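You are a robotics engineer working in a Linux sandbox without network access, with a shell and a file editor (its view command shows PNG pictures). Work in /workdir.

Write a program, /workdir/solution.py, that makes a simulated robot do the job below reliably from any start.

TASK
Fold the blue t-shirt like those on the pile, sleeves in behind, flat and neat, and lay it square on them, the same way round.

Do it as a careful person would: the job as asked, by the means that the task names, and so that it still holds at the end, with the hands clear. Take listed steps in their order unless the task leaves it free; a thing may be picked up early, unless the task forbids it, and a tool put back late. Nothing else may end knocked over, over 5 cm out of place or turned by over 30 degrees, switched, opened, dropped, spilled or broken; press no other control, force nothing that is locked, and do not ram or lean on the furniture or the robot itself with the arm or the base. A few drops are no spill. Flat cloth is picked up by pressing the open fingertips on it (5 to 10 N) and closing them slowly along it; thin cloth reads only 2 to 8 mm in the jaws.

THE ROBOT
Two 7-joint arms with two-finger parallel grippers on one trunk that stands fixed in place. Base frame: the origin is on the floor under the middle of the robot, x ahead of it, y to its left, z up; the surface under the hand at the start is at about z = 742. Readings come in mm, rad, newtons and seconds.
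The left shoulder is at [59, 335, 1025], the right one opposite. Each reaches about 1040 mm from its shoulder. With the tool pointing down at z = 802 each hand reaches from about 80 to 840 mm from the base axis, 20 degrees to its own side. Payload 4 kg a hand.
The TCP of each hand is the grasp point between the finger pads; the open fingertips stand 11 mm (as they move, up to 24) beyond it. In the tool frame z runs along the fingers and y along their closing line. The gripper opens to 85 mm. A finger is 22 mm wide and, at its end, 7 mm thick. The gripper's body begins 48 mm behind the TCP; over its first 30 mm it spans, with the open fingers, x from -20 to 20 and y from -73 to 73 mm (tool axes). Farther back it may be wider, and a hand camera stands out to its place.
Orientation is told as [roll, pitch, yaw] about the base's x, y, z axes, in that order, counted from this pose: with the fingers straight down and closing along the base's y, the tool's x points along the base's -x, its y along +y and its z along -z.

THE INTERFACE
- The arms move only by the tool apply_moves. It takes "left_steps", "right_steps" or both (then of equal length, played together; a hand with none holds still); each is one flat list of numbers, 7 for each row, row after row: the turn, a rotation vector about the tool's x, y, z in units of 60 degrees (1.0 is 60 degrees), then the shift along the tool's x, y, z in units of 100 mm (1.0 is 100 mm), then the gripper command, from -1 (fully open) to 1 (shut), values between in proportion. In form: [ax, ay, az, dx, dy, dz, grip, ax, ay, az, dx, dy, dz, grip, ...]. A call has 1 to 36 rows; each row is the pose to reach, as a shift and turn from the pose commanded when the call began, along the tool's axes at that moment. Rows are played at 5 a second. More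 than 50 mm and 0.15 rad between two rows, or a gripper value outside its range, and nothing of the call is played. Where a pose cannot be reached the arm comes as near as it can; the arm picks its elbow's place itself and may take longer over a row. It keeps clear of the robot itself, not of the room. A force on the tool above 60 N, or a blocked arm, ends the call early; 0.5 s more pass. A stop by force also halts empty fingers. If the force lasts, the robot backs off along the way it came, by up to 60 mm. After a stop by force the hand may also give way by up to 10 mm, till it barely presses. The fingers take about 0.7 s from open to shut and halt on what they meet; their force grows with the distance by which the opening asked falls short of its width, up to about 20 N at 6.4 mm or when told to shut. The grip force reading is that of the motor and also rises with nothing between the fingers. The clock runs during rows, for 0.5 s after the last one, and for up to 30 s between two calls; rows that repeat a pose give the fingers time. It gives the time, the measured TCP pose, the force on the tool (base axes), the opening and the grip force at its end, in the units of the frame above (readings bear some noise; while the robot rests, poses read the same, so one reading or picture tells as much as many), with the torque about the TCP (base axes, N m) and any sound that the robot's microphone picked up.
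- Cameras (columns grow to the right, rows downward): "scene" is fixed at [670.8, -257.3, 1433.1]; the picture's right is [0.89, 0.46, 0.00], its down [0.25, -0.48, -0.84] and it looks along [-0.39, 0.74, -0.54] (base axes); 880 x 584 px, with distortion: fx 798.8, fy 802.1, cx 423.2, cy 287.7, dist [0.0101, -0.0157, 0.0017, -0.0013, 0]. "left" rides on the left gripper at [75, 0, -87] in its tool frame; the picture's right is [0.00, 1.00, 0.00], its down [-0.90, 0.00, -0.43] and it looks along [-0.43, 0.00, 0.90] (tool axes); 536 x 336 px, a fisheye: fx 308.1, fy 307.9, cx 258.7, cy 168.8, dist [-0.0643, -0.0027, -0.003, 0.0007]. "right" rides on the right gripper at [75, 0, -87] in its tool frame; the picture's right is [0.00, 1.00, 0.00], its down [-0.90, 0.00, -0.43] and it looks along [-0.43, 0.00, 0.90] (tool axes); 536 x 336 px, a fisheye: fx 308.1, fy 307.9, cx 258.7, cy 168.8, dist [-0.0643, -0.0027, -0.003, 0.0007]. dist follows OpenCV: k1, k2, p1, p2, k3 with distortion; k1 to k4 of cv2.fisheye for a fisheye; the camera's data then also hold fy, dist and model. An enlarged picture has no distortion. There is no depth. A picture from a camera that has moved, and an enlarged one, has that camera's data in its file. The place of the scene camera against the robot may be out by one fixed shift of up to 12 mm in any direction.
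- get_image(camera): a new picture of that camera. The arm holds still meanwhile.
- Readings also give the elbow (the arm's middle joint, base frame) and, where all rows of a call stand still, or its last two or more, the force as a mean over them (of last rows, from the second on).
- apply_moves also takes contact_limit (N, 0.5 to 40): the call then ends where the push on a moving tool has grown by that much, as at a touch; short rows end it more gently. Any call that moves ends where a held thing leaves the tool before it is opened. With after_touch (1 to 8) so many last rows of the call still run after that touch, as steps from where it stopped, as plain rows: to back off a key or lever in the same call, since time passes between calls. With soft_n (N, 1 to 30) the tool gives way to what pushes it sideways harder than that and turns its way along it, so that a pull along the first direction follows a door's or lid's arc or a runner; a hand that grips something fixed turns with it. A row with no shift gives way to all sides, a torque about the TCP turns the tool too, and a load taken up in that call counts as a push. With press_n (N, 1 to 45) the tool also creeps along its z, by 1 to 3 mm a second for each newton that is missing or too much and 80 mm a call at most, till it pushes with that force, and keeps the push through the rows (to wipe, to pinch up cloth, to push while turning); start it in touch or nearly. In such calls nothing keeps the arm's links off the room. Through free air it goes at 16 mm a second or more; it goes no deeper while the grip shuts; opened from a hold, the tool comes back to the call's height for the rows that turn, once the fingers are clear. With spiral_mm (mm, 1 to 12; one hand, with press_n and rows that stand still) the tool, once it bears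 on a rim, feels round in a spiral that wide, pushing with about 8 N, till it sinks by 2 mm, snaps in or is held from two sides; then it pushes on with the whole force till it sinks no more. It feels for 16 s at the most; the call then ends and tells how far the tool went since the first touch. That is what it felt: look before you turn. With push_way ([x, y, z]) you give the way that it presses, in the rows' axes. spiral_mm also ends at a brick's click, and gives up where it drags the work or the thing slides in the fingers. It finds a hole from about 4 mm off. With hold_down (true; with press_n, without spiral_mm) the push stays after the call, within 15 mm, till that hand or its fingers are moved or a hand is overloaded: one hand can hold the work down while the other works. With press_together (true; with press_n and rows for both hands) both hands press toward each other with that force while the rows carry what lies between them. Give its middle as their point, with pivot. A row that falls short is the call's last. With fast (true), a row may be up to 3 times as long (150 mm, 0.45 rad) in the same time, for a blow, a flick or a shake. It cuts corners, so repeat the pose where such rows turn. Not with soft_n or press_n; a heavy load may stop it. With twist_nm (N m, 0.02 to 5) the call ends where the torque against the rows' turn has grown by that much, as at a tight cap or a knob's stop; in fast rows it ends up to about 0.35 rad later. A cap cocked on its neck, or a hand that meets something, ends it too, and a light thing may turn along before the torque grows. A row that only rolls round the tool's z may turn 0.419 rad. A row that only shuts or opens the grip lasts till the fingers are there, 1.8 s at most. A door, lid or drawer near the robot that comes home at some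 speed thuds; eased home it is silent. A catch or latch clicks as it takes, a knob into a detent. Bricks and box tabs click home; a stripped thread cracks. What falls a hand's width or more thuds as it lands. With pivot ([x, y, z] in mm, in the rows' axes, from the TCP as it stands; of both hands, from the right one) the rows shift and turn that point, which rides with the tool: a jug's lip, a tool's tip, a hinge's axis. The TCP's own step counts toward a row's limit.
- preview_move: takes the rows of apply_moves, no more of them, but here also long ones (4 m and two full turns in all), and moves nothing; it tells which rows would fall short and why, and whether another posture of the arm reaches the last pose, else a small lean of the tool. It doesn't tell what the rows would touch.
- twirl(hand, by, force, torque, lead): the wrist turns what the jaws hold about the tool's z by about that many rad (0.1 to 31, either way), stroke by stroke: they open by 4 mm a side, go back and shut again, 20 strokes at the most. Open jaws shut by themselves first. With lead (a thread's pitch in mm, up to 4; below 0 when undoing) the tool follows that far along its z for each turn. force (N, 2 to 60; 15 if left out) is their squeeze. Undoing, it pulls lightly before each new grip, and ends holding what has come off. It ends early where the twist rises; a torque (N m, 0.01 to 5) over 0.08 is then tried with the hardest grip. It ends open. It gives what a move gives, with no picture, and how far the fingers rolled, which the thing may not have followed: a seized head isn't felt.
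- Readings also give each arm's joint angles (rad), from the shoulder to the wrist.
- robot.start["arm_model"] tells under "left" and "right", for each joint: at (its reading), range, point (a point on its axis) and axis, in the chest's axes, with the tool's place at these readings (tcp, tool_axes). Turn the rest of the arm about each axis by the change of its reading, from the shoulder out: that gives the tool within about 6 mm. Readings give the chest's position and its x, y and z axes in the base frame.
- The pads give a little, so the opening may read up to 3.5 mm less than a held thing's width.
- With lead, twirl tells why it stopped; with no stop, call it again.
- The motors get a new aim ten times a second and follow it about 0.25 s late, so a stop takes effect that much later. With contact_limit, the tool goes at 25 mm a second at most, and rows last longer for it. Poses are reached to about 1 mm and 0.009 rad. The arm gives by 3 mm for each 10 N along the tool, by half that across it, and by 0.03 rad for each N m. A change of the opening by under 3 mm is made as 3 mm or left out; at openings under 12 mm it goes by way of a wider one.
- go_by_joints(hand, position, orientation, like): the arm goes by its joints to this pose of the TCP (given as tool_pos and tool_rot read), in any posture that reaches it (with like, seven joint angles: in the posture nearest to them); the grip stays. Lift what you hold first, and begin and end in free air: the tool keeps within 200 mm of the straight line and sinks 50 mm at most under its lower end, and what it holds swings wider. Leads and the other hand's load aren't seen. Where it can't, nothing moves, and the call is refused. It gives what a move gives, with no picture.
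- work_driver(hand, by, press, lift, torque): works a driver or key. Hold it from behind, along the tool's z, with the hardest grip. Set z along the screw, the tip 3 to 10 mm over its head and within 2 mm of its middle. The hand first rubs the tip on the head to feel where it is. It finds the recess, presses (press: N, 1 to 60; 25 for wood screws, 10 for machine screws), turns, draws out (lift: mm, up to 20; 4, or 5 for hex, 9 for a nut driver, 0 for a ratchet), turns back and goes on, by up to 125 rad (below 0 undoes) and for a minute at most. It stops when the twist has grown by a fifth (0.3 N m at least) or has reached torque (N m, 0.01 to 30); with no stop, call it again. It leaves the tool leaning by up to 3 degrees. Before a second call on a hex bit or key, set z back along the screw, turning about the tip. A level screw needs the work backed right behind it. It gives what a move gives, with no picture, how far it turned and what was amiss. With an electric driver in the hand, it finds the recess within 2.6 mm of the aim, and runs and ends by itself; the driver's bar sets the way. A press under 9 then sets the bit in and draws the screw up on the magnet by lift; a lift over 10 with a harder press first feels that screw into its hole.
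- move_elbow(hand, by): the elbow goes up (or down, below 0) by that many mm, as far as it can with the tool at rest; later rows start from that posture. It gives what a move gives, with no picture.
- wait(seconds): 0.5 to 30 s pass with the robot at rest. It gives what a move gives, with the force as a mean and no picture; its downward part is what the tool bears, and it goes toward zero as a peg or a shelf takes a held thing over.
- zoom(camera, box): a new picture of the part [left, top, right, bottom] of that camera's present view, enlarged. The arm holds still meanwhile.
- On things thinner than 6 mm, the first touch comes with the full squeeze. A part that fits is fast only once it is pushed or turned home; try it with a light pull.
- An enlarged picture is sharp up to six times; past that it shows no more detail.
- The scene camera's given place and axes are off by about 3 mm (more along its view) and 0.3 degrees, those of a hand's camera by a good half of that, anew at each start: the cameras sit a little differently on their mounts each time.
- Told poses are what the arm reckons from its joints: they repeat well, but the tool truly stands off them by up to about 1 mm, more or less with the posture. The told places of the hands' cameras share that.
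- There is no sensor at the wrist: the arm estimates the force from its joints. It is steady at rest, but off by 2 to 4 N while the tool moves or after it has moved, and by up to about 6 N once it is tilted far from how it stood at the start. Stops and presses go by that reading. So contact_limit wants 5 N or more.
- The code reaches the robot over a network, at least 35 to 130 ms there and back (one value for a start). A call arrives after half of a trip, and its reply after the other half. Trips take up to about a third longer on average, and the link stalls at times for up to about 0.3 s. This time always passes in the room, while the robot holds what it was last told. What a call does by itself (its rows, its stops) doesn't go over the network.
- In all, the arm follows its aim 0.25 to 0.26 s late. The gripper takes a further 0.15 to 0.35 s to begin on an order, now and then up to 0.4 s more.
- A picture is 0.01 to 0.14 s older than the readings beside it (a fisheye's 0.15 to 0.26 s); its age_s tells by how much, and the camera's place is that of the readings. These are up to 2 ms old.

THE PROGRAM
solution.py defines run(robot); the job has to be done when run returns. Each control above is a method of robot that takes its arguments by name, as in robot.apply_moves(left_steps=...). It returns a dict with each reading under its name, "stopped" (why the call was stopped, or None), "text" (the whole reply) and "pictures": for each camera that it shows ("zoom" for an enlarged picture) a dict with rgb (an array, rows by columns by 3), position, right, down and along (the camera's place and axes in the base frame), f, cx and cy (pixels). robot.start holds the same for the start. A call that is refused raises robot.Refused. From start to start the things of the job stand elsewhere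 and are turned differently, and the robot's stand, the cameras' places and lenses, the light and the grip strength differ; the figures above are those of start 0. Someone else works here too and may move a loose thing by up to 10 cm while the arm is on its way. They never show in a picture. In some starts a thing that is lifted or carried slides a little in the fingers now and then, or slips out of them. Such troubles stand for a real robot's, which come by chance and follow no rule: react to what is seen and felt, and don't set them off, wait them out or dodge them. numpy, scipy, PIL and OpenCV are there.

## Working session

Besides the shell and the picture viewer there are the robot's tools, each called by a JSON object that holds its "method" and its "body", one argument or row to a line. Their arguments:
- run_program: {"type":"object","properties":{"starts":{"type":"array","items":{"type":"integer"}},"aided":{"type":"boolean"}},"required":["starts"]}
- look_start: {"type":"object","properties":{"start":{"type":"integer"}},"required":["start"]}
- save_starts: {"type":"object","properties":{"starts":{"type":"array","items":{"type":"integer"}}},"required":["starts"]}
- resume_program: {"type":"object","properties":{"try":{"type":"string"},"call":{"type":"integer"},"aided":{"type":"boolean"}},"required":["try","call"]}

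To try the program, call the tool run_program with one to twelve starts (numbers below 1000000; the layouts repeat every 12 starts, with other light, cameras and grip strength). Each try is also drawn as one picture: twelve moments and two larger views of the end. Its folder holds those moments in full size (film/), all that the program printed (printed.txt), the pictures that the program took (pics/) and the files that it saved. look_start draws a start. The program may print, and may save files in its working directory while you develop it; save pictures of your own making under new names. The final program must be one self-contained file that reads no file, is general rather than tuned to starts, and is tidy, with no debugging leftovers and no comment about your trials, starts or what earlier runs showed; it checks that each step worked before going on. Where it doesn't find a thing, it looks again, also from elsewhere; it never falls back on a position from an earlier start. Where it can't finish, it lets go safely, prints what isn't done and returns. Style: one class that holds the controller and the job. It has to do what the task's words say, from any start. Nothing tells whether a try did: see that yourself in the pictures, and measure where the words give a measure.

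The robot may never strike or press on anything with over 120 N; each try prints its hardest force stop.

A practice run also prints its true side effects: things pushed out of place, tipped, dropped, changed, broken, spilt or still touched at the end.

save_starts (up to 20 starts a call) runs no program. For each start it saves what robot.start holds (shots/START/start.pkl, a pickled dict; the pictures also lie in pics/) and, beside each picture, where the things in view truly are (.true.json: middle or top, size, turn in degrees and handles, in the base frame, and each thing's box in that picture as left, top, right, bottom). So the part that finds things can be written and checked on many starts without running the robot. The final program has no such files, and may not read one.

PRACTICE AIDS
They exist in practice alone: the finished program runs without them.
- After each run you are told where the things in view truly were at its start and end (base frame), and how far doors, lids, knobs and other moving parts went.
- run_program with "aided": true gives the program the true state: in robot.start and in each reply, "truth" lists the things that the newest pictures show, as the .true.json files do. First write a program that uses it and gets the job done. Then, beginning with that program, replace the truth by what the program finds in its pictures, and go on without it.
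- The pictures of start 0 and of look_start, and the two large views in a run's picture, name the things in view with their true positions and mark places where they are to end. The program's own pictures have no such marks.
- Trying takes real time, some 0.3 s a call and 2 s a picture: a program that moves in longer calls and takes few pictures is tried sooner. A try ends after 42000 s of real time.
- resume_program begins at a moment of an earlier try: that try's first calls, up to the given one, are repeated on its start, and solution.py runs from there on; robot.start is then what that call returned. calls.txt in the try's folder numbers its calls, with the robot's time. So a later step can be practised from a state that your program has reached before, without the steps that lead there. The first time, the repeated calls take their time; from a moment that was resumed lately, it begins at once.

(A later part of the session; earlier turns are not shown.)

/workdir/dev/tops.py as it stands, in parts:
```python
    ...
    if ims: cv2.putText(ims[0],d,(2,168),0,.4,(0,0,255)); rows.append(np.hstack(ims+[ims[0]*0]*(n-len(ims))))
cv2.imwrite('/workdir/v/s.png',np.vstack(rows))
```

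```bash
cd /workdir; cat > dev/tt.py <<'E'
"""tt.py RUN... : the top_NN.png of remote runs, one row each -> v/s.png"""
import sys,glob,cv2,numpy as np,os
n=int(os.environ.get('N',8)); W=1600//n; H=W*320//400; rows=[]
for d in sys.argv[1:]:
    fs=sorted(glob.glob(f'/workdir/runs/{d}/top_*.png') or glob.glob(f'/workdir/runs/{d}/*/top_*.png'))[int(os.environ.get('LO',1)):][:int(os.environ.get('M',99))]
    ims=[cv2.resize(cv2.imread(f),(W,H),interpolation=cv2.INTER_AREA) for f in fs]
    for im,f in zip(ims,fs): cv2.putText(im,d.split('start')[1]+':'+f[-6:-4],(2,H-4),0,.45,(0,0,0))
    while ims and len(ims)%n: ims.append(ims[0]*0)
    rows+=[np.hstack(ims[i:i+n]) for i in range(0,len(ims),n)]
cv2.imwrite('/workdir/v/s.png',np.vstack(rows))
E
N=6 python3 dev/tt.py 010_start110 010_start111 010_start114; for s in 110 111 114; do grep -v " mv " runs/010_start$s/log.txt | cut -c1-210; done
```

```text
[90 t=19.3]   truth {'centre': [411, 185, 783], 'own_corners': [[290, 262, 744], [416, 203, 743], [308, 132, 745], [363, 279, 743]], 'neck': [544, 141, 751]}
[93 t=19.3] pile [428, -236] 5.84 [350, 275] 777.0
[106 t=21.7]   truth {'centre': [411, 185, 783], 'own_corners': [[290, 262, 744], [416, 203, 743], [308, 132, 745], [363, 279, 743]], 'neck': [544, 141, 751]}
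[120 t=24.0]   truth {'centre': [411, 185, 783], 'own_corners': [[290, 262, 744], [416, 203, 743], [308, 132, 745], [363, 279, 743]], 'neck': [544, 141, 751]}
[120 t=24.0] pile [429, -247] 5.32 [350, 275] 777.0
[121 t=24.0] pile [427, -246] 5.71 [349, 267] 775.0
[140 t=27.7]   truth {'centre': [411, 185, 783], 'own_corners': [[290, 262, 744], [416, 203, 743], [308, 132, 745], [363, 279, 743]], 'neck': [544, 141, 751]}
[144 t=27.7] see 1 area 39 ring False None
[144 t=27.7] plan 177.5 925.0 -645.0 852.5 248.97 [[427, -246], 5.71]
[169 t=31.2]   truth {'centre': [411, 185, 783], 'own_corners': [[290, 262, 744], [416, 203, 743], [308, 132, 745], [363, 279, 743]], 'neck': [544, 141, 751]}
[172 t=31.2] see 2 area 38 ring False None
[173 t=31.2] fit [931, 352] 171.54 0.11
[173 t=31.2] > shake_out mask
[173 t=31.2] > pinch {'l': [526, 152, 742, -35, 0, 0]}
[474 t=38.6] > trail left
[740 t=47.6]   truth {'centre': [486, 577, 772], 'own_corners': [[524, 285, 747], [495, 251, 747], [560, 553, 743], [394, 569, 747]], 'neck': [510, 788, 806]}
[740 t=47.6] see 3 area 94 ring False None
[800 t=49.6] > pinch {'l': [496, 264, 742, -73, 0, 0]}
[1052 t=59.4] > trail left
[1332 t=68.2]   truth {'centre': [508, 386, 759], 'own_corners': [[639, 379, 749], [525, 765, 885], [525, 286, 771], [452, 66, 743]], 'neck': [622, 153, 774]}
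[1332 t=68.2] see 4 area 134 ring False None
[1332 t=68.2] > pinch {'r': [434, 77, 742, 70, 0, 0]}
[1704 t=78.5] > hang 600
[1945 t=86.3] > lay_out 800 500 300
[2248 t=97.0]   truth {'centre': [431, 234, 749], 'own_corners': [[584, 300, 751], [293, 622, 753], [718, 406, 746], [301, -153, 800]], 'neck': [603, 44, 744]}
[2248 t=97.0] see 5 area 194 ring False None
[2248 t=97.0] > pinch {'l': [699, 401, 742, 2, 0, 0]}
[2602 t=107.1] > hang 720
[2813 t=114.4] > lay_out 741.68 560.0 200
[3138 t=125.3]   truth {'centre': [347, 325, 745], 'own_corners': [[693, 122, 744], [645, 569, 744], [163, 656, 720], [213, -46, 748]], 'neck': [302, 315, 748]}
[3141 t=125.3] see 6 area 251 ring False None
[3141 t=125.3] fit [677, 365] -174.15 0.81
[3141 t=125.3] > pinch {'l': [677, 145, 742, -37, 0, 0], 'r': [213, -37, 742, 52, 0, 0]}
[3365 t=133.0] > hang 720
[3614 t=141.4] > lay_out 576.38 690.0 200
[3887 t=152.6]   truth {'centre': [430, 238, 746], 'own_corners': [[219, 534, 751], [576, 631, 747], [805, 136, 749], [233, -14, 758]], 'neck': [503, -45, 744]}
[3889 t=152.6] see 7 area 306 ring False None
[3889 t=152.6] fit [355, 584] -78.08 0.92
[3889 t=152.6] > pinch {'l': [573, 623, 742, 62, 0, 0], 'r': [797, 156, 748, 16, 34, 10]}
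[4114 t=163.0] > hang 720
[4286 t=170.3] > lay_out 592.0 690.0 200
[4530 t=180.8]   truth {'centre': [435, 222, 747], 'own_corners': [[625, 573, 744], [170, 547, 745], [173, -20, 747], [786, 153, 744]], 'neck': [490, -52, 744]}
[4533 t=180.8] see 8 area 299 ring True [[452, 117], -84.17]
[4533 t=180.8] fit [381, 572] -81.57 0.89
[4533 t=180.8] part [249, 547, -86] 3.0 [329, -46] 150.5
[4533 t=180.8] > tuck_near_side {'l': [249, 547, 742, 93, 0, 0], 'r': [329, -46, 742, 95, 0, 0]}
[4533 t=180.8] > pinch {'l': [249, 547, 742, 93, 0, 0], 'r': [329, -46, 742, 95, 0, 0]}
[4819 t=191.0] > hang 540
[5014 t=196.9] > lay_out 610.0 500 355
[5211 t=206.5] > tuck_far_side
[5217 t=207.6]   truth {'centre': [542, 216, 747], 'own_corners': [[719, 585, 744], [396, 565, 744], [497, 16, 754], [864, 57, 751]], 'neck': [514, -81, 744]}
[5219 t=207.6] see 9 area 257 ring True [[511, 93], -85.47]
[5219 t=207.6] > pinch {'l': [644, 568, 742, 88, 0, 0], 'r': [632, -48, 742, 88, 0, 0]}
[5657 t=226.6] > lay_on_pile
[5671 t=229.8]   truth {'centre': [484, 212, 751], 'own_corners': [[545, 575, 744], [400, 564, 744], [516, 16, 746], [480, 45, 747]], 'neck': [518, -87, 744]}
[5672 t=229.8] pile [427, -251] 5.5 [349, 267] 775.0
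[5672 t=229.8] > push_pile [427, -246] 5.71
[5685 t=233.3]   truth {'centre': [484, 212, 751], 'own_corners': [[545, 575, 744], [400, 564, 744], [516, 16, 746], [480, 45, 747]], 'neck': [518, -87, 744]}
[5687 t=233.3] see 10 area 172 ring True [[506, 90], -87.11]
[5687 t=233.3] > pinch {'l': [569, 268, 745, 0, -3, 0], 'r': [432, 269, 749, 0, 23, 0]}
[6343 t=264.1]   truth {'centre': [463, -259, 794], 'own_corners': [[521, -130, 783], [523, -388, 773], [597, -368, 766], [524, -212, 827]], 'neck': [643, -200, 795]}
[6351 t=267.0]   truth {'centre': [463, -259, 794], 'own_corners': [[521, -130, 783], [523, -388, 773], [597, -368, 766], [524, -212, 827]], 'neck': [643, -200, 795]}
[6351 t=267.0] inspect [[432, -251], -3.95, [410, 327]] [[417, -241], 13.6]
[6351 t=267.0] > push_pile [427, -246] 5.71
[78 t=16.4]   truth {'centre': [512, 587, 783], 'own_corners': [[383, 649, 744], [515, 606, 743], [416, 522, 745], [454, 675, 743]], 'neck': [650, 559, 751]}
[81 t=16.4] pile [542, 151] -22.09 [350, 275] 777.0
[95 t=19.5]   truth {'centre': [512, 587, 783], 'own_corners': [[383, 649, 744], [515, 606, 743], [416, 522, 745], [454, 675, 743]], 'neck': [650, 559, 751]}
[112 t=22.6]   truth {'centre': [512, 587, 783], 'own_corners': [[383, 649, 744], [515, 606, 743], [416, 522, 745], [454, 675, 743]], 'neck': [650, 559, 751]}
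[112 t=22.6] pile [546, 149] -20.08 [350, 275] 777.0
[113 t=22.6] pile [546, 149] -20.1 [350, 272] 772.0
[130 t=26.0]   truth {'centre': [512, 587, 783], 'own_corners': [[383, 649, 744], [515, 606, 743], [416, 522, 745], [454, 675, 743]], 'neck': [650, 559, 751]}
[133 t=26.0] see 1 area 44 ring False None
[133 t=26.0] plan 225.0 972.5 -245.0 1007.5 366.23 [[546, -115], 0.0]
[133 t=26.0] > push_pile [546, -115] 0.0
[237 t=41.2]   truth {'centre': [512, 587, 783], 'own_corners': [[383, 649, 744], [515, 606, 743], [416, 522, 745], [454, 675, 743]], 'neck': [650, 559, 751]}
[237 t=41.2] pile [589, -111] -4.29 [350, 272] 772.0
[314 t=54.0]   truth {'centre': [512, 587, 783], 'own_corners': [[383, 649, 744], [515, 606, 743], [416, 522, 745], [454, 675, 743]], 'neck': [650, 559, 751]}
[314 t=54.0] pile [531, -108] -2.75 [350, 272] 772.0
[336 t=57.7]   truth {'centre': [512, 587, 783], 'own_corners': [[383, 649, 744], [515, 606, 743], [416, 522, 745], [454, 675, 743]], 'neck': [650, 559, 751]}
[339 t=57.7] see 2 area 39 ring False None
[339 t=57.7] fit [1025, 761] 172.45 0.11
[339 t=57.7] > shake_out mask
[339 t=57.7] > pinch {'l': [618, 559, 742, -31, 0, 0]}
[530 t=64.3] > trail left
[838 t=73.2]   truth {'centre': [497, 747, 781], 'own_corners': [[511, 497, 744], [521, 431, 747], [516, 686, 756], [426, 751, 743]], 'neck': [538, 939, 797]}
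[838 t=73.2] see 3 area 83 ring False None
[918 t=76.1] > pinch {'l': [517, 447, 742, -69, 0, 0]}
[1161 t=86.1] > trail left
[1415 t=94.5]   truth {'centre': [528, 497, 759], 'own_corners': [[655, 536, 744], [546, 893, 879], [532, 395, 772], [432, 186, 752]], 'neck': [661, 274, 773]}
[1415 t=94.5] see 4 area 140 ring False None
[1415 t=94.5] > pinch {'r': [408, 211, 742, 60, 0, 0]}
[1705 t=103.9] > hang 600
[1967 t=112.5] > lay_out 800 500 335.0
[2235 t=121.5]   truth {'centre': [477, 330, 751], 'own_corners': [[615, 398, 752], [334, 715, 756], [769, 500, 745], [348, -50, 798]], 'neck': [655, 140, 744]}
[2235 t=121.5] see 5 area 197 ring False None
[2235 t=121.5] > pinch {'l': [752, 494, 742, 2, 3, 0]}
[2647 t=132.6] > hang 720
[2844 t=139.6] > lay_out 730.0 560.0 240.0
[3102 t=150.8]   truth {'centre': [385, 479, 745], 'own_corners': [[695, 218, 744], [734, 700, 744], [246, 828, 765], [222, 143, 742]], 'neck': [353, 489, 748]}
[3103 t=150.8] see 6 area 247 ring False None
[3104 t=150.8] fit [710, 461] 176.39 0.75
[3104 t=150.8] > pinch {'l': [685, 241, 742, -44, 0, 0], 'r': [230, 165, 743, 51, 4, 6]}
[3414 t=162.7] > hang 720
[3661 t=171.9] > lay_out 541.5 690.0 240.0
[3899 t=182.7]   truth {'centre': [478, 324, 748], 'own_corners': [[265, 639, 750], [643, 706, 744], [848, 222, 744], [248, 78, 757]], 'neck': [520, 64, 744]}
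[3900 t=182.7] see 7 area 292 ring False None
[3900 t=182.7] fit [421, 674] -80.31 0.89
[3900 t=182.7] > pinch {'l': [225, 634, 742, -15, 0, 0], 'r': [239, 105, 742, 22, 0, 0]}
[4199 t=193.5] > hang 720
[4390 t=199.9] > lay_out 565.89 690.0 240.0
[4604 t=210.6]   truth {'centre': [489, 331, 747], 'own_corners': [[268, 637, 762], [650, 722, 744], [857, 240, 743], [227, 81, 766]], 'neck': [543, 65, 744]}
[4605 t=210.6] see 8 area 310 ring False None
[4606 t=210.6] fit [428, 685] -79.85 0.94
[4606 t=210.6] > pinch {'l': [238, 637, 742, -35, 0, 0], 'r': [233, 79, 742, 49, 0, 0]}
[102 t=21.6]   truth {'centre': [585, 144, 783], 'own_corners': [[444, 169, 744], [583, 163, 743], [510, 56, 745], [506, 213, 743]], 'neck': [726, 154, 751]}
[107 t=21.6] pile [551, -329] 2.0 [350, 275] 777.0
[125 t=24.7]   truth {'centre': [585, 144, 783], 'own_corners': [[444, 169, 744], [583, 163, 743], [510, 56, 745], [506, 213, 743]], 'neck': [726, 154, 751]}
[138 t=27.2]   truth {'centre': [585, 144, 783], 'own_corners': [[444, 169, 744], [583, 163, 743], [510, 56, 745], [506, 213, 743]], 'neck': [726, 154, 751]}
[139 t=27.2] pile [554, -333] 1.78 [350, 275] 777.0
[139 t=27.2] pile [555, -334] 2.78 [354, 270] 775.0
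[159 t=30.6]   truth {'centre': [585, 144, 783], 'own_corners': [[444, 169, 744], [583, 163, 743], [510, 56, 745], [506, 213, 743]], 'neck': [726, 154, 751]}
[163 t=30.6] see 1 area 39 ring False None
[163 t=30.6] plan 325.0 1070.0 -697.5 792.5 154.25 [[555, -334], 2.78]
[179 t=34.0]   truth {'centre': [585, 144, 783], 'own_corners': [[444, 169, 744], [583, 163, 743], [510, 56, 745], [506, 213, 743]], 'neck': [726, 154, 751]}
[182 t=34.0] see 2 area 39 ring True None
[182 t=34.0] fit [1012, 481] -167.12 0.11
[182 t=34.0] > shake_out mask
[182 t=34.0] > pinch {'l': [702, 124, 742, -21, 0, 0]}
[519 t=41.7] > trail left
[836 t=50.5]   truth {'centre': [543, 517, 778], 'own_corners': [[539, 227, 744], [583, 265, 744], [512, 468, 760], [594, 506, 743]], 'neck': [582, 655, 774]}
[836 t=50.5] see 3 area 81 ring False None
[905 t=53.5] > pinch {'l': [474, 239, 742, 71, 0, 0]}
[1194 t=63.9] > trail left
[1472 t=72.4]   truth {'centre': [585, 380, 766], 'own_corners': [[595, 614, 797], [652, 583, 744], [713, 159, 743], [644, 173, 769]], 'neck': [492, 129, 748]}
[1472 t=72.4] see 4 area 110 ring True None
[1535 t=74.6] > pinch {'l': [544, 110, 742, -97, 0, 0]}
[1836 t=86.4] > trail left
[2085 t=94.9]   truth {'centre': [580, 390, 763], 'own_corners': [[593, 110, 744], [627, 32, 747], [517, 374, 743], [629, 444, 776]], 'neck': [565, 671, 826]}
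[2085 t=94.9] see 5 area 113 ring False None
[2141 t=97.0] > pinch {'l': [632, 44, 742, -69, 0, 0]}
[2404 t=107.4] > trail left
[2633 t=115.4]   truth {'centre': [579, 293, 764], 'own_corners': [[563, 260, 788], [593, 673, 871], [614, 300, 743], [455, -8, 752]], 'neck': [575, 46, 767]}
[2633 t=115.4] see 6 area 118 ring False None
[2633 t=115.4] > pinch {'r': [479, 0, 742, 90, 0, 0]}
[2850 t=122.2] > hang 600
[3166 t=132.0] > lay_out 800 500 435.0
[3494 t=142.6]   truth {'centre': [551, 116, 751], 'own_corners': [[708, 186, 748], [432, 491, 751], [836, 271, 746], [433, -253, 800]], 'neck': [709, -82, 744]}
[3494 t=142.6] see 7 area 187 ring False None
[3494 t=142.6] > pinch {'l': [819, 263, 744, 5, 11, 1]}
[3888 t=153.8] > hang 720
[4113 t=161.0] > lay_out 696.77 560.0 340.0
[4394 t=172.2]   truth {'centre': [473, 205, 741], 'own_corners': [[790, -52, 744], [802, 405, 744], [344, 548, 761], [309, -116, 652]], 'neck': [421, 194, 748]}
[4395 t=172.2] see 8 area 250 ring False None
[4396 t=172.2] fit [805, 188] 175.65 0.73
[4396 t=172.2] > pinch {'l': [780, -36, 745, -42, 14, -13], 'r': [335, -78, 742, 39, 0, 0]}
[4654 t=184.4] > hang 720
[4877 t=191.8] > lay_out 498.09 662.65 340.0
[5187 t=202.9]   truth {'centre': [577, 97, 748], 'own_corners': [[311, 405, 703], [750, 455, 749], [928, -46, 745], [391, -142, 759]], 'neck': [692, -54, 760]}
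[5190 t=202.9] see 9 area 268 ring False None
[5190 t=202.9] fit [516, 429] -82.16 0.81
[5190 t=202.9] > pinch {'l': [740, 441, 742, 54, 0, 0], 'r': [932, -23, 749, 18, 38, 12]}
```

View /workdir/v/s.png

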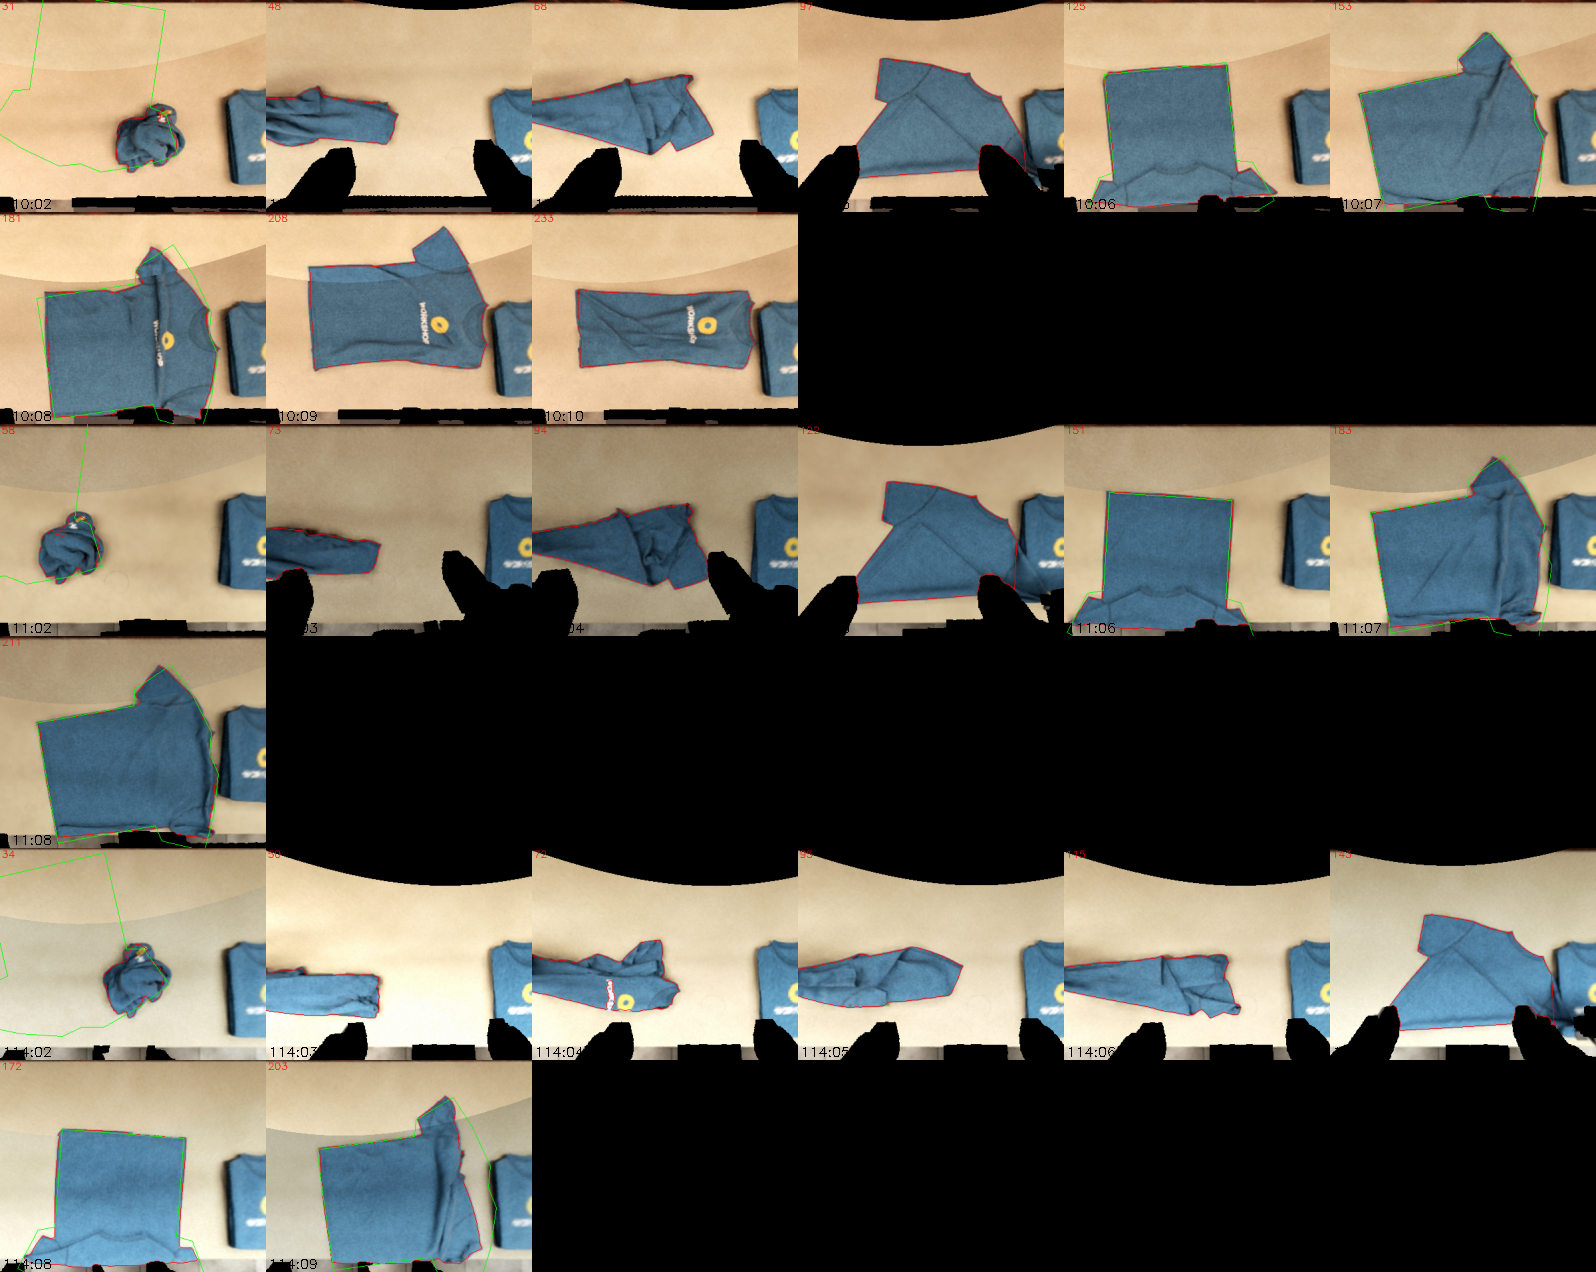

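```bash
cd /workdir; N=6 python3 dev/tt.py 010_start115 010_start116 010_start117; for s in 115 116 117; do grep -v " mv " runs/010_start$s/log.txt | grep -v "truth {'centre': \[\(421, -10\|454, 178\|598, -402\)" | cut -c1-200 | sed 's/own_corners/oc/; s/^\[[0-9]* /[/'; done
```

```text
[t=20.6] pile [518, -558] 16.05 [350, 275] 777.0
[t=27.9] pile [516, -571] 17.4 [350, 275] 777.0
[t=27.9] pile [516, -573] 17.48 [352, 270] 772.0
[t=31.2] see 1 area 38 ring False None
[t=31.2] plan 177.5 925.0 -847.5 650.0 42.76 [[516, -437], 0.0]
[t=34.2] see 2 area 39 ring True None
[t=34.2] fit [911, 234] -179.18 0.11
[t=34.2] > shake_out mask
[t=34.2] > pinch {'l': [320, 69, 742, -35, 0, 0]}
[t=40.7] > trail left
[t=50.1]   truth {'centre': [523, 345, 772], 'oc': [[499, 340, 744], [463, 57, 748], [515, 58, 743], [466, 591, 776]], 'neck': [559, 327, 744]}
[t=50.1] see 3 area 104 ring False None
[t=52.2] > pinch {'l': [499, 62, 742, -89, 0, 0]}
[t=58.3] > trail left
[t=67.3]   truth {'centre': [518, 338, 766], 'oc': [[539, 202, 770], [498, 579, 871], [523, 582, 861], [495, -33, 757]], 'neck': [501, 267, 763]}
[t=67.3] see 4 area 103 ring False None
[t=70.1] > pinch {'l': [511, -27, 742, -96, 0, 0]}
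[t=77.0] > trail left
[t=85.8]   truth {'centre': [524, 254, 767], 'oc': [[465, 131, 803], [589, -32, 744], [518, -8, 744], [518, 583, 870]], 'neck': [406, 317, 744]}
[t=85.8] see 5 area 118 ring False None
[t=88.6] > pinch {'l': [580, -25, 742, -70, 0, 0]}
[t=98.7] > trail left
[t=107.4]   truth {'centre': [511, 247, 764], 'oc': [[613, 295, 744], [523, 565, 869], [459, 106, 759], [475, -53, 758]], 'neck': [461, 20, 744]}
[t=107.4] see 6 area 99 ring False None
[t=107.4] > pinch {'r': [464, -41, 742, 57, 0, 0]}
[t=117.2] > hang 600
[t=126.4] > lay_out 767.26 500 300
[t=136.2]   truth {'centre': [430, 6, 749], 'oc': [[526, 108, 748], [194, 283, 758], [726, 192, 743], [301, -344, 802]], 'neck': [624, -171, 744]}
[t=136.2] see 7 area 203 ring False None
[t=136.2] > pinch {'l': [709, 172, 742, -1, 0, 0]}
[t=146.7] > hang 720
[t=155.9] TROUBLE in hang a move with the shirt in hand was cut short
[t=155.9] TROUBLE in shake_out a move with the shirt in hand was cut short
[t=172.2]   truth {'centre': [438, -2, 784], 'oc': [[533, 114, 744], [343, -24, 750], [489, 50, 822], [430, -77, 743]], 'neck': [546, 48, 773]}
[t=172.2] see 8 area 41 ring False None
[t=172.2] fit [119, 451] -78.11 0.18
[t=17.6] pile [463, -342] 4.9 [350, 275] 777.0
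[t=24.1] pile [462, -347] 6.11 [350, 275] 777.0
[t=24.1] pile [462, -346] 5.99 [349, 273] 776.0
[t=26.9] see 1 area 37 ring False None
[t=26.9] plan 180.0 932.5 -647.5 840.0 152.57 [[462, -346], 5.99]
[t=30.1] see 2 area 34 ring False None
[t=30.1] fit [-104, 112] 32.97 0.16
[t=30.1] > shake_out mask
[t=30.1] > pinch {'l': [532, 114, 742, -21, 0, 0]}
[t=37.4] > trail left
[t=46.1]   truth {'centre': [497, 520, 784], 'oc': [[470, 257, 744], [434, 286, 744], [544, 469, 763], [580, 455, 748]], 'neck': [604, 597, 759]}
[t=46.1] see 3 area 86 ring False None
[t=47.6] > pinch {'l': [483, 261, 742, 64, 0, 0]}
[t=55.6] > trail left
[t=64.7]   truth {'centre': [513, 391, 767], 'oc': [[519, 669, 870], [637, 374, 764], [473, 42, 753], [594, 370, 765]], 'neck': [514, 203, 744]}
[t=64.7] see 4 area 105 ring False None
[t=67.5] > pinch {'l': [476, 60, 742, -96, 0, 0]}
[t=79.5] > trail left
[t=88.4]   truth {'centre': [517, 337, 767], 'oc': [[547, 14, 744], [609, 250, 744], [521, 661, 887], [583, 69, 756]], 'neck': [501, 375, 783]}
[t=88.4] see 5 area 108 ring False None
[t=88.4] > pinch {'r': [543, 24, 742, -47, 0, 0]}
[t=94.2] > hang 600
[t=102.0] > lay_out 766.2 500 300
[t=114.1]   truth {'centre': [340, 112, 761], 'oc': [[310, -238, 806], [416, 2, 761], [296, 528, 756], [343, -122, 784]], 'neck': [322, 196, 744]}
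[t=114.1] see 6 area 60 ring False None
[t=114.1] > pinch {'l': [439, -65, 742, -10, 0, 0]}
[t=124.4] > hang 720
[t=130.9] > lay_out 258.57 630.0 200
[t=141.8]   truth {'centre': [448, 210, 754], 'oc': [[192, 0, 760], [447, -40, 744], [738, 286, 743], [487, 346, 770]], 'neck': [616, 244, 766]}
[t=141.8] see 7 area 146 ring True None
[t=141.8] fit [539, -282] 103.69 0.44
[t=141.8] > shake_out mask
[t=141.8] > pinch {'l': [752, 295, 742, 8, 0, 0]}
[t=149.5] > trail left
[t=157.7]   truth {'centre': [471, 340, 771], 'oc': [[426, -16, 745], [591, 229, 744], [504, 678, 869], [483, 92, 770]], 'neck': [570, 426, 744]}
[t=157.7] see 8 area 119 ring False None
[t=159.7] > pinch {'l': [438, 3, 742, 38, 0, 0]}
[t=170.0] > trail left
[t=178.8]   truth {'centre': [536, 313, 763], 'oc': [[511, 666, 885], [597, 408, 750], [482, 57, 759], [502, 194, 778]], 'neck': [648, 60, 749]}
[t=178.8] see 9 area 122 ring False None
[t=178.8] > pinch {'r': [681, 42, 743, -28, 7, -3]}
[t=188.8] > hang 600
[t=195.4] > lay_out 721.69 500 300
[t=204.5]   truth {'centre': [385, 103, 751], 'oc': [[238, 504, 761], [642, 337, 744], [523, -176, 751], [493, 84, 743]], 'neck': [276, -185, 801]}
[t=204.5] see 10 area 158 ring False None
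[t=204.5] > pinch {'l': [634, 319, 742, 12, 0, 0]}
[t=17.7] pile [550, -696] -1.92 [350, 275] 777.0
[t=25.5] pile [551, -708] -0.01 [350, 275] 777.0
[t=25.5] pile [552, -707] 0.0 [351, 272] 776.0
[t=29.5] see 1 area 44 ring False None
[t=29.5] plan 280.0 1027.5 -1145.0 347.5 7.5 [[450, -495], 0.0]
[t=32.5] see 2 area 44 ring False None
[t=32.5] fit [1135, -298] 168.23 0.13
[t=32.5] > shake_out mask
[t=32.5] > pinch {'r': [700, -488, 742, -41, 0, 0]}
[t=42.5] > trail right
[t=51.9]   truth {'centre': [522, -371, 782], 'oc': [[575, -59, 762], [508, -161, 744], [598, -412, 743], [566, -256, 776]], 'neck': [578, -533, 862]}
[t=51.9] see 3 area 76 ring False None
[t=54.8] > pinch {'r': [579, -69, 742, 66, 0, 0]}
[t=65.1] > trail right
[t=74.0]   truth {'centre': [567, -166, 765], 'oc': [[570, -530, 896], [435, -244, 744], [533, 173, 745], [561, -176, 743]], 'neck': [662, 32, 744]}
[t=74.0] see 4 area 104 ring False None
[t=74.0] > pinch {'l': [549, 162, 742, -91, 0, 0]}
[t=84.2] > hang 600
[t=91.4] > lay_out 762.94 500 390.0
[t=100.8]   truth {'centre': [520, 5, 748], 'oc': [[389, -375, 825], [598, -67, 744], [369, 383, 730], [831, -134, 745]], 'neck': [698, 214, 744]}
[t=100.8] see 5 area 213 ring False None
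[t=100.8] > pinch {'l': [823, -142, 748, -23, 33, -14]}
[t=112.0] > hang 720
[t=119.0] > lay_out 530.97 690.0 295.0
[t=135.8]   truth {'centre': [562, 38, 746], 'oc': [[275, -273, 752], [659, -273, 743], [906, 111, 743], [286, 271, 756]], 'neck': [618, 330, 744]}
[t=135.8] see 6 area 312 ring True [[593, 149], 82.34]
[t=135.8] fit [499, -295] 78.5 0.92
[t=135.8] part [369, -269, 82] 3.0 [473, 321] 154.65
[t=135.8] > tuck_near_side {'l': [473, 321, 742, 82, 0, 0], 'r': [369, -268, 742, 82, 0, 0]}
[t=135.8] > pinch {'l': [473, 321, 742, 82, 0, 0], 'r': [369, -268, 742, 82, 0, 0]}
[t=145.9] > hang 540
[t=151.9] > lay_out 610.0 500 355
[t=160.5] > tuck_far_side
[t=161.6]   truth {'centre': [555, 55, 749], 'oc': [[454, -307, 744], [703, -238, 747], [842, 209, 744], [518, 229, 758]], 'neck': [488, 348, 744]}
[t=161.6] see 7 area 253 ring True [[504, 168], 93.26]
[t=161.6] > pinch {'l': [634, 318, 742, -89, 0, 0], 'r': [643, -262, 742, 90, 0, 0]}
[t=181.0] > lay_on_pile
[t=185.4]   truth {'centre': [492, 60, 754], 'oc': [[476, -300, 744], [584, -273, 744], [521, 254, 743], [540, 221, 743]], 'neck': [493, 353, 744]}
[t=189.1]   truth {'centre': [492, 60, 754], 'oc': [[476, -300, 744], [584, -273, 744], [521, 254, 743], [540, 221, 743]], 'neck': [493, 353, 744]}
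[t=189.1] pile [552, -705] -0.01 [351, 272] 776.0
[t=193.5]   truth {'centre': [492, 60, 754], 'oc': [[476, -300, 744], [584, -273, 744], [521, 254, 743], [540, 221, 743]], 'neck': [493, 353, 744]}
[t=195.5]   truth {'centre': [492, 60, 754], 'oc': [[476, -300, 744], [584, -273, 744], [521, 254, 743], [540, 221, 743]], 'neck': [493, 353, 744]}
[t=195.5] pile [552, -704] 0.0 [351, 272] 776.0
[t=195.5] TROUBLE in measure_pile the pile is not in view
[t=199.1]   truth {'centre': [492, 60, 754], 'oc': [[476, -300, 744], [584, -273, 744], [521, 254, 743], [540, 221, 743]], 'neck': [493, 353, 744]}
[t=199.1] pile [554, -699] -0.01 [351, 272] 785.0
[t=201.6]   truth {'centre': [492, 60, 754], 'oc': [[476, -300, 744], [584, -273, 744], [521, 254, 743], [540, 221, 743]], 'neck': [493, 353, 744]}
[t=203.5]   truth {'centre': [492, 60, 754], 'oc': [[476, -300, 744], [584, -273, 744], [521, 254, 743], [540, 221, 743]], 'neck': [493, 353, 744]}
[t=203.5] pile [554, -702] -0.0 [351, 272] 785.0
[t=203.5] TROUBLE in measure_pile the pile is not in view
[t=208.2]   truth {'centre': [492, 60, 754], 'oc': [[476, -300, 744], [584, -273, 744], [521, 254, 743], [540, 221, 743]], 'neck': [493, 353, 744]}
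[t=208.2] pile [553, -691] -0.7 [351, 272] 792.0
[t=212.3]   truth {'centre': [492, 60, 754], 'oc': [[476, -300, 744], [584, -273, 744], [521, 254, 743], [540, 221, 743]], 'neck': [493, 353, 744]}
[t=214.3]   truth {'centre': [492, 60, 754], 'oc': [[476, -300, 744], [584, -273, 744], [521, 254, 743], [540, 221, 743]], 'neck': [493, 353, 744]}
[t=214.3] pile [554, -699] -0.77 [351, 272] 792.0
[t=214.3] pile [551, -699] 0.18 [334, 262] 798.0
[t=214.3] pile [551, -699] 0.18 [334, 262] 798.0
[t=214.3] > push_pile [450, -495] 0.0
[t=222.0]   truth {'centre': [492, 60, 754], 'oc': [[476, -300, 744], [584, -273, 744], [521, 254, 743], [540, 221, 743]], 'neck': [493, 353, 744]}
[t=222.0] pile [565, -669] 6.56 [334, 262] 798.0
[t=228.2]   truth {'centre': [492, 60, 754], 'oc': [[476, -300, 744], [584, -273, 744], [521, 254, 743], [540, 221, 743]], 'neck': [493, 353, 744]}
[t=228.2] pile [565, -672] 7.05 [334, 262] 798.0
[t=234.9]   truth {'centre': [492, 60, 754], 'oc': [[476, -300, 744], [584, -273, 744], [521, 254, 743], [540, 221, 743]], 'neck': [493, 353, 744]}
[t=234.9] pile [565, -672] 7.21 [334, 262] 798.0
[t=240.5]   truth {'centre': [492, 60, 754], 'oc': [[476, -300, 744], [584, -273, 744], [521, 254, 743], [540, 221, 743]], 'neck': [493, 353, 744]}
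[t=240.5] pile [568, -672] 7.27 [334, 262] 798.0
[t=246.1]   truth {'centre': [492, 60, 754], 'oc': [[476, -300, 744], [584, -273, 744], [521, 254, 743], [540, 221, 743]], 'neck': [493, 353, 744]}
[t=246.1] pile [566, -673] 7.08 [334, 262] 798.0
[t=251.6]   truth {'centre': [492, 60, 754], 'oc': [[476, -300, 744], [584, -273, 744], [521, 254, 743], [540, 221, 743]], 'neck': [493, 353, 744]}
[t=251.6] pile [566, -673] 6.99 [334, 262] 798.0
[t=251.6] TROUBLE in push_pile the pile does not slide into place
[t=251.6] TROUBLE in lay_on_pile the pile does not slide into place
[t=255.7]   truth {'centre': [492, 60, 754], 'oc': [[476, -300, 744], [584, -273, 744], [521, 254, 743], [540, 221, 743]], 'neck': [493, 353, 744]}
[t=255.7] see 8 area 157 ring True None
[t=255.7] fit [605, -281] 92.74 0.45
```

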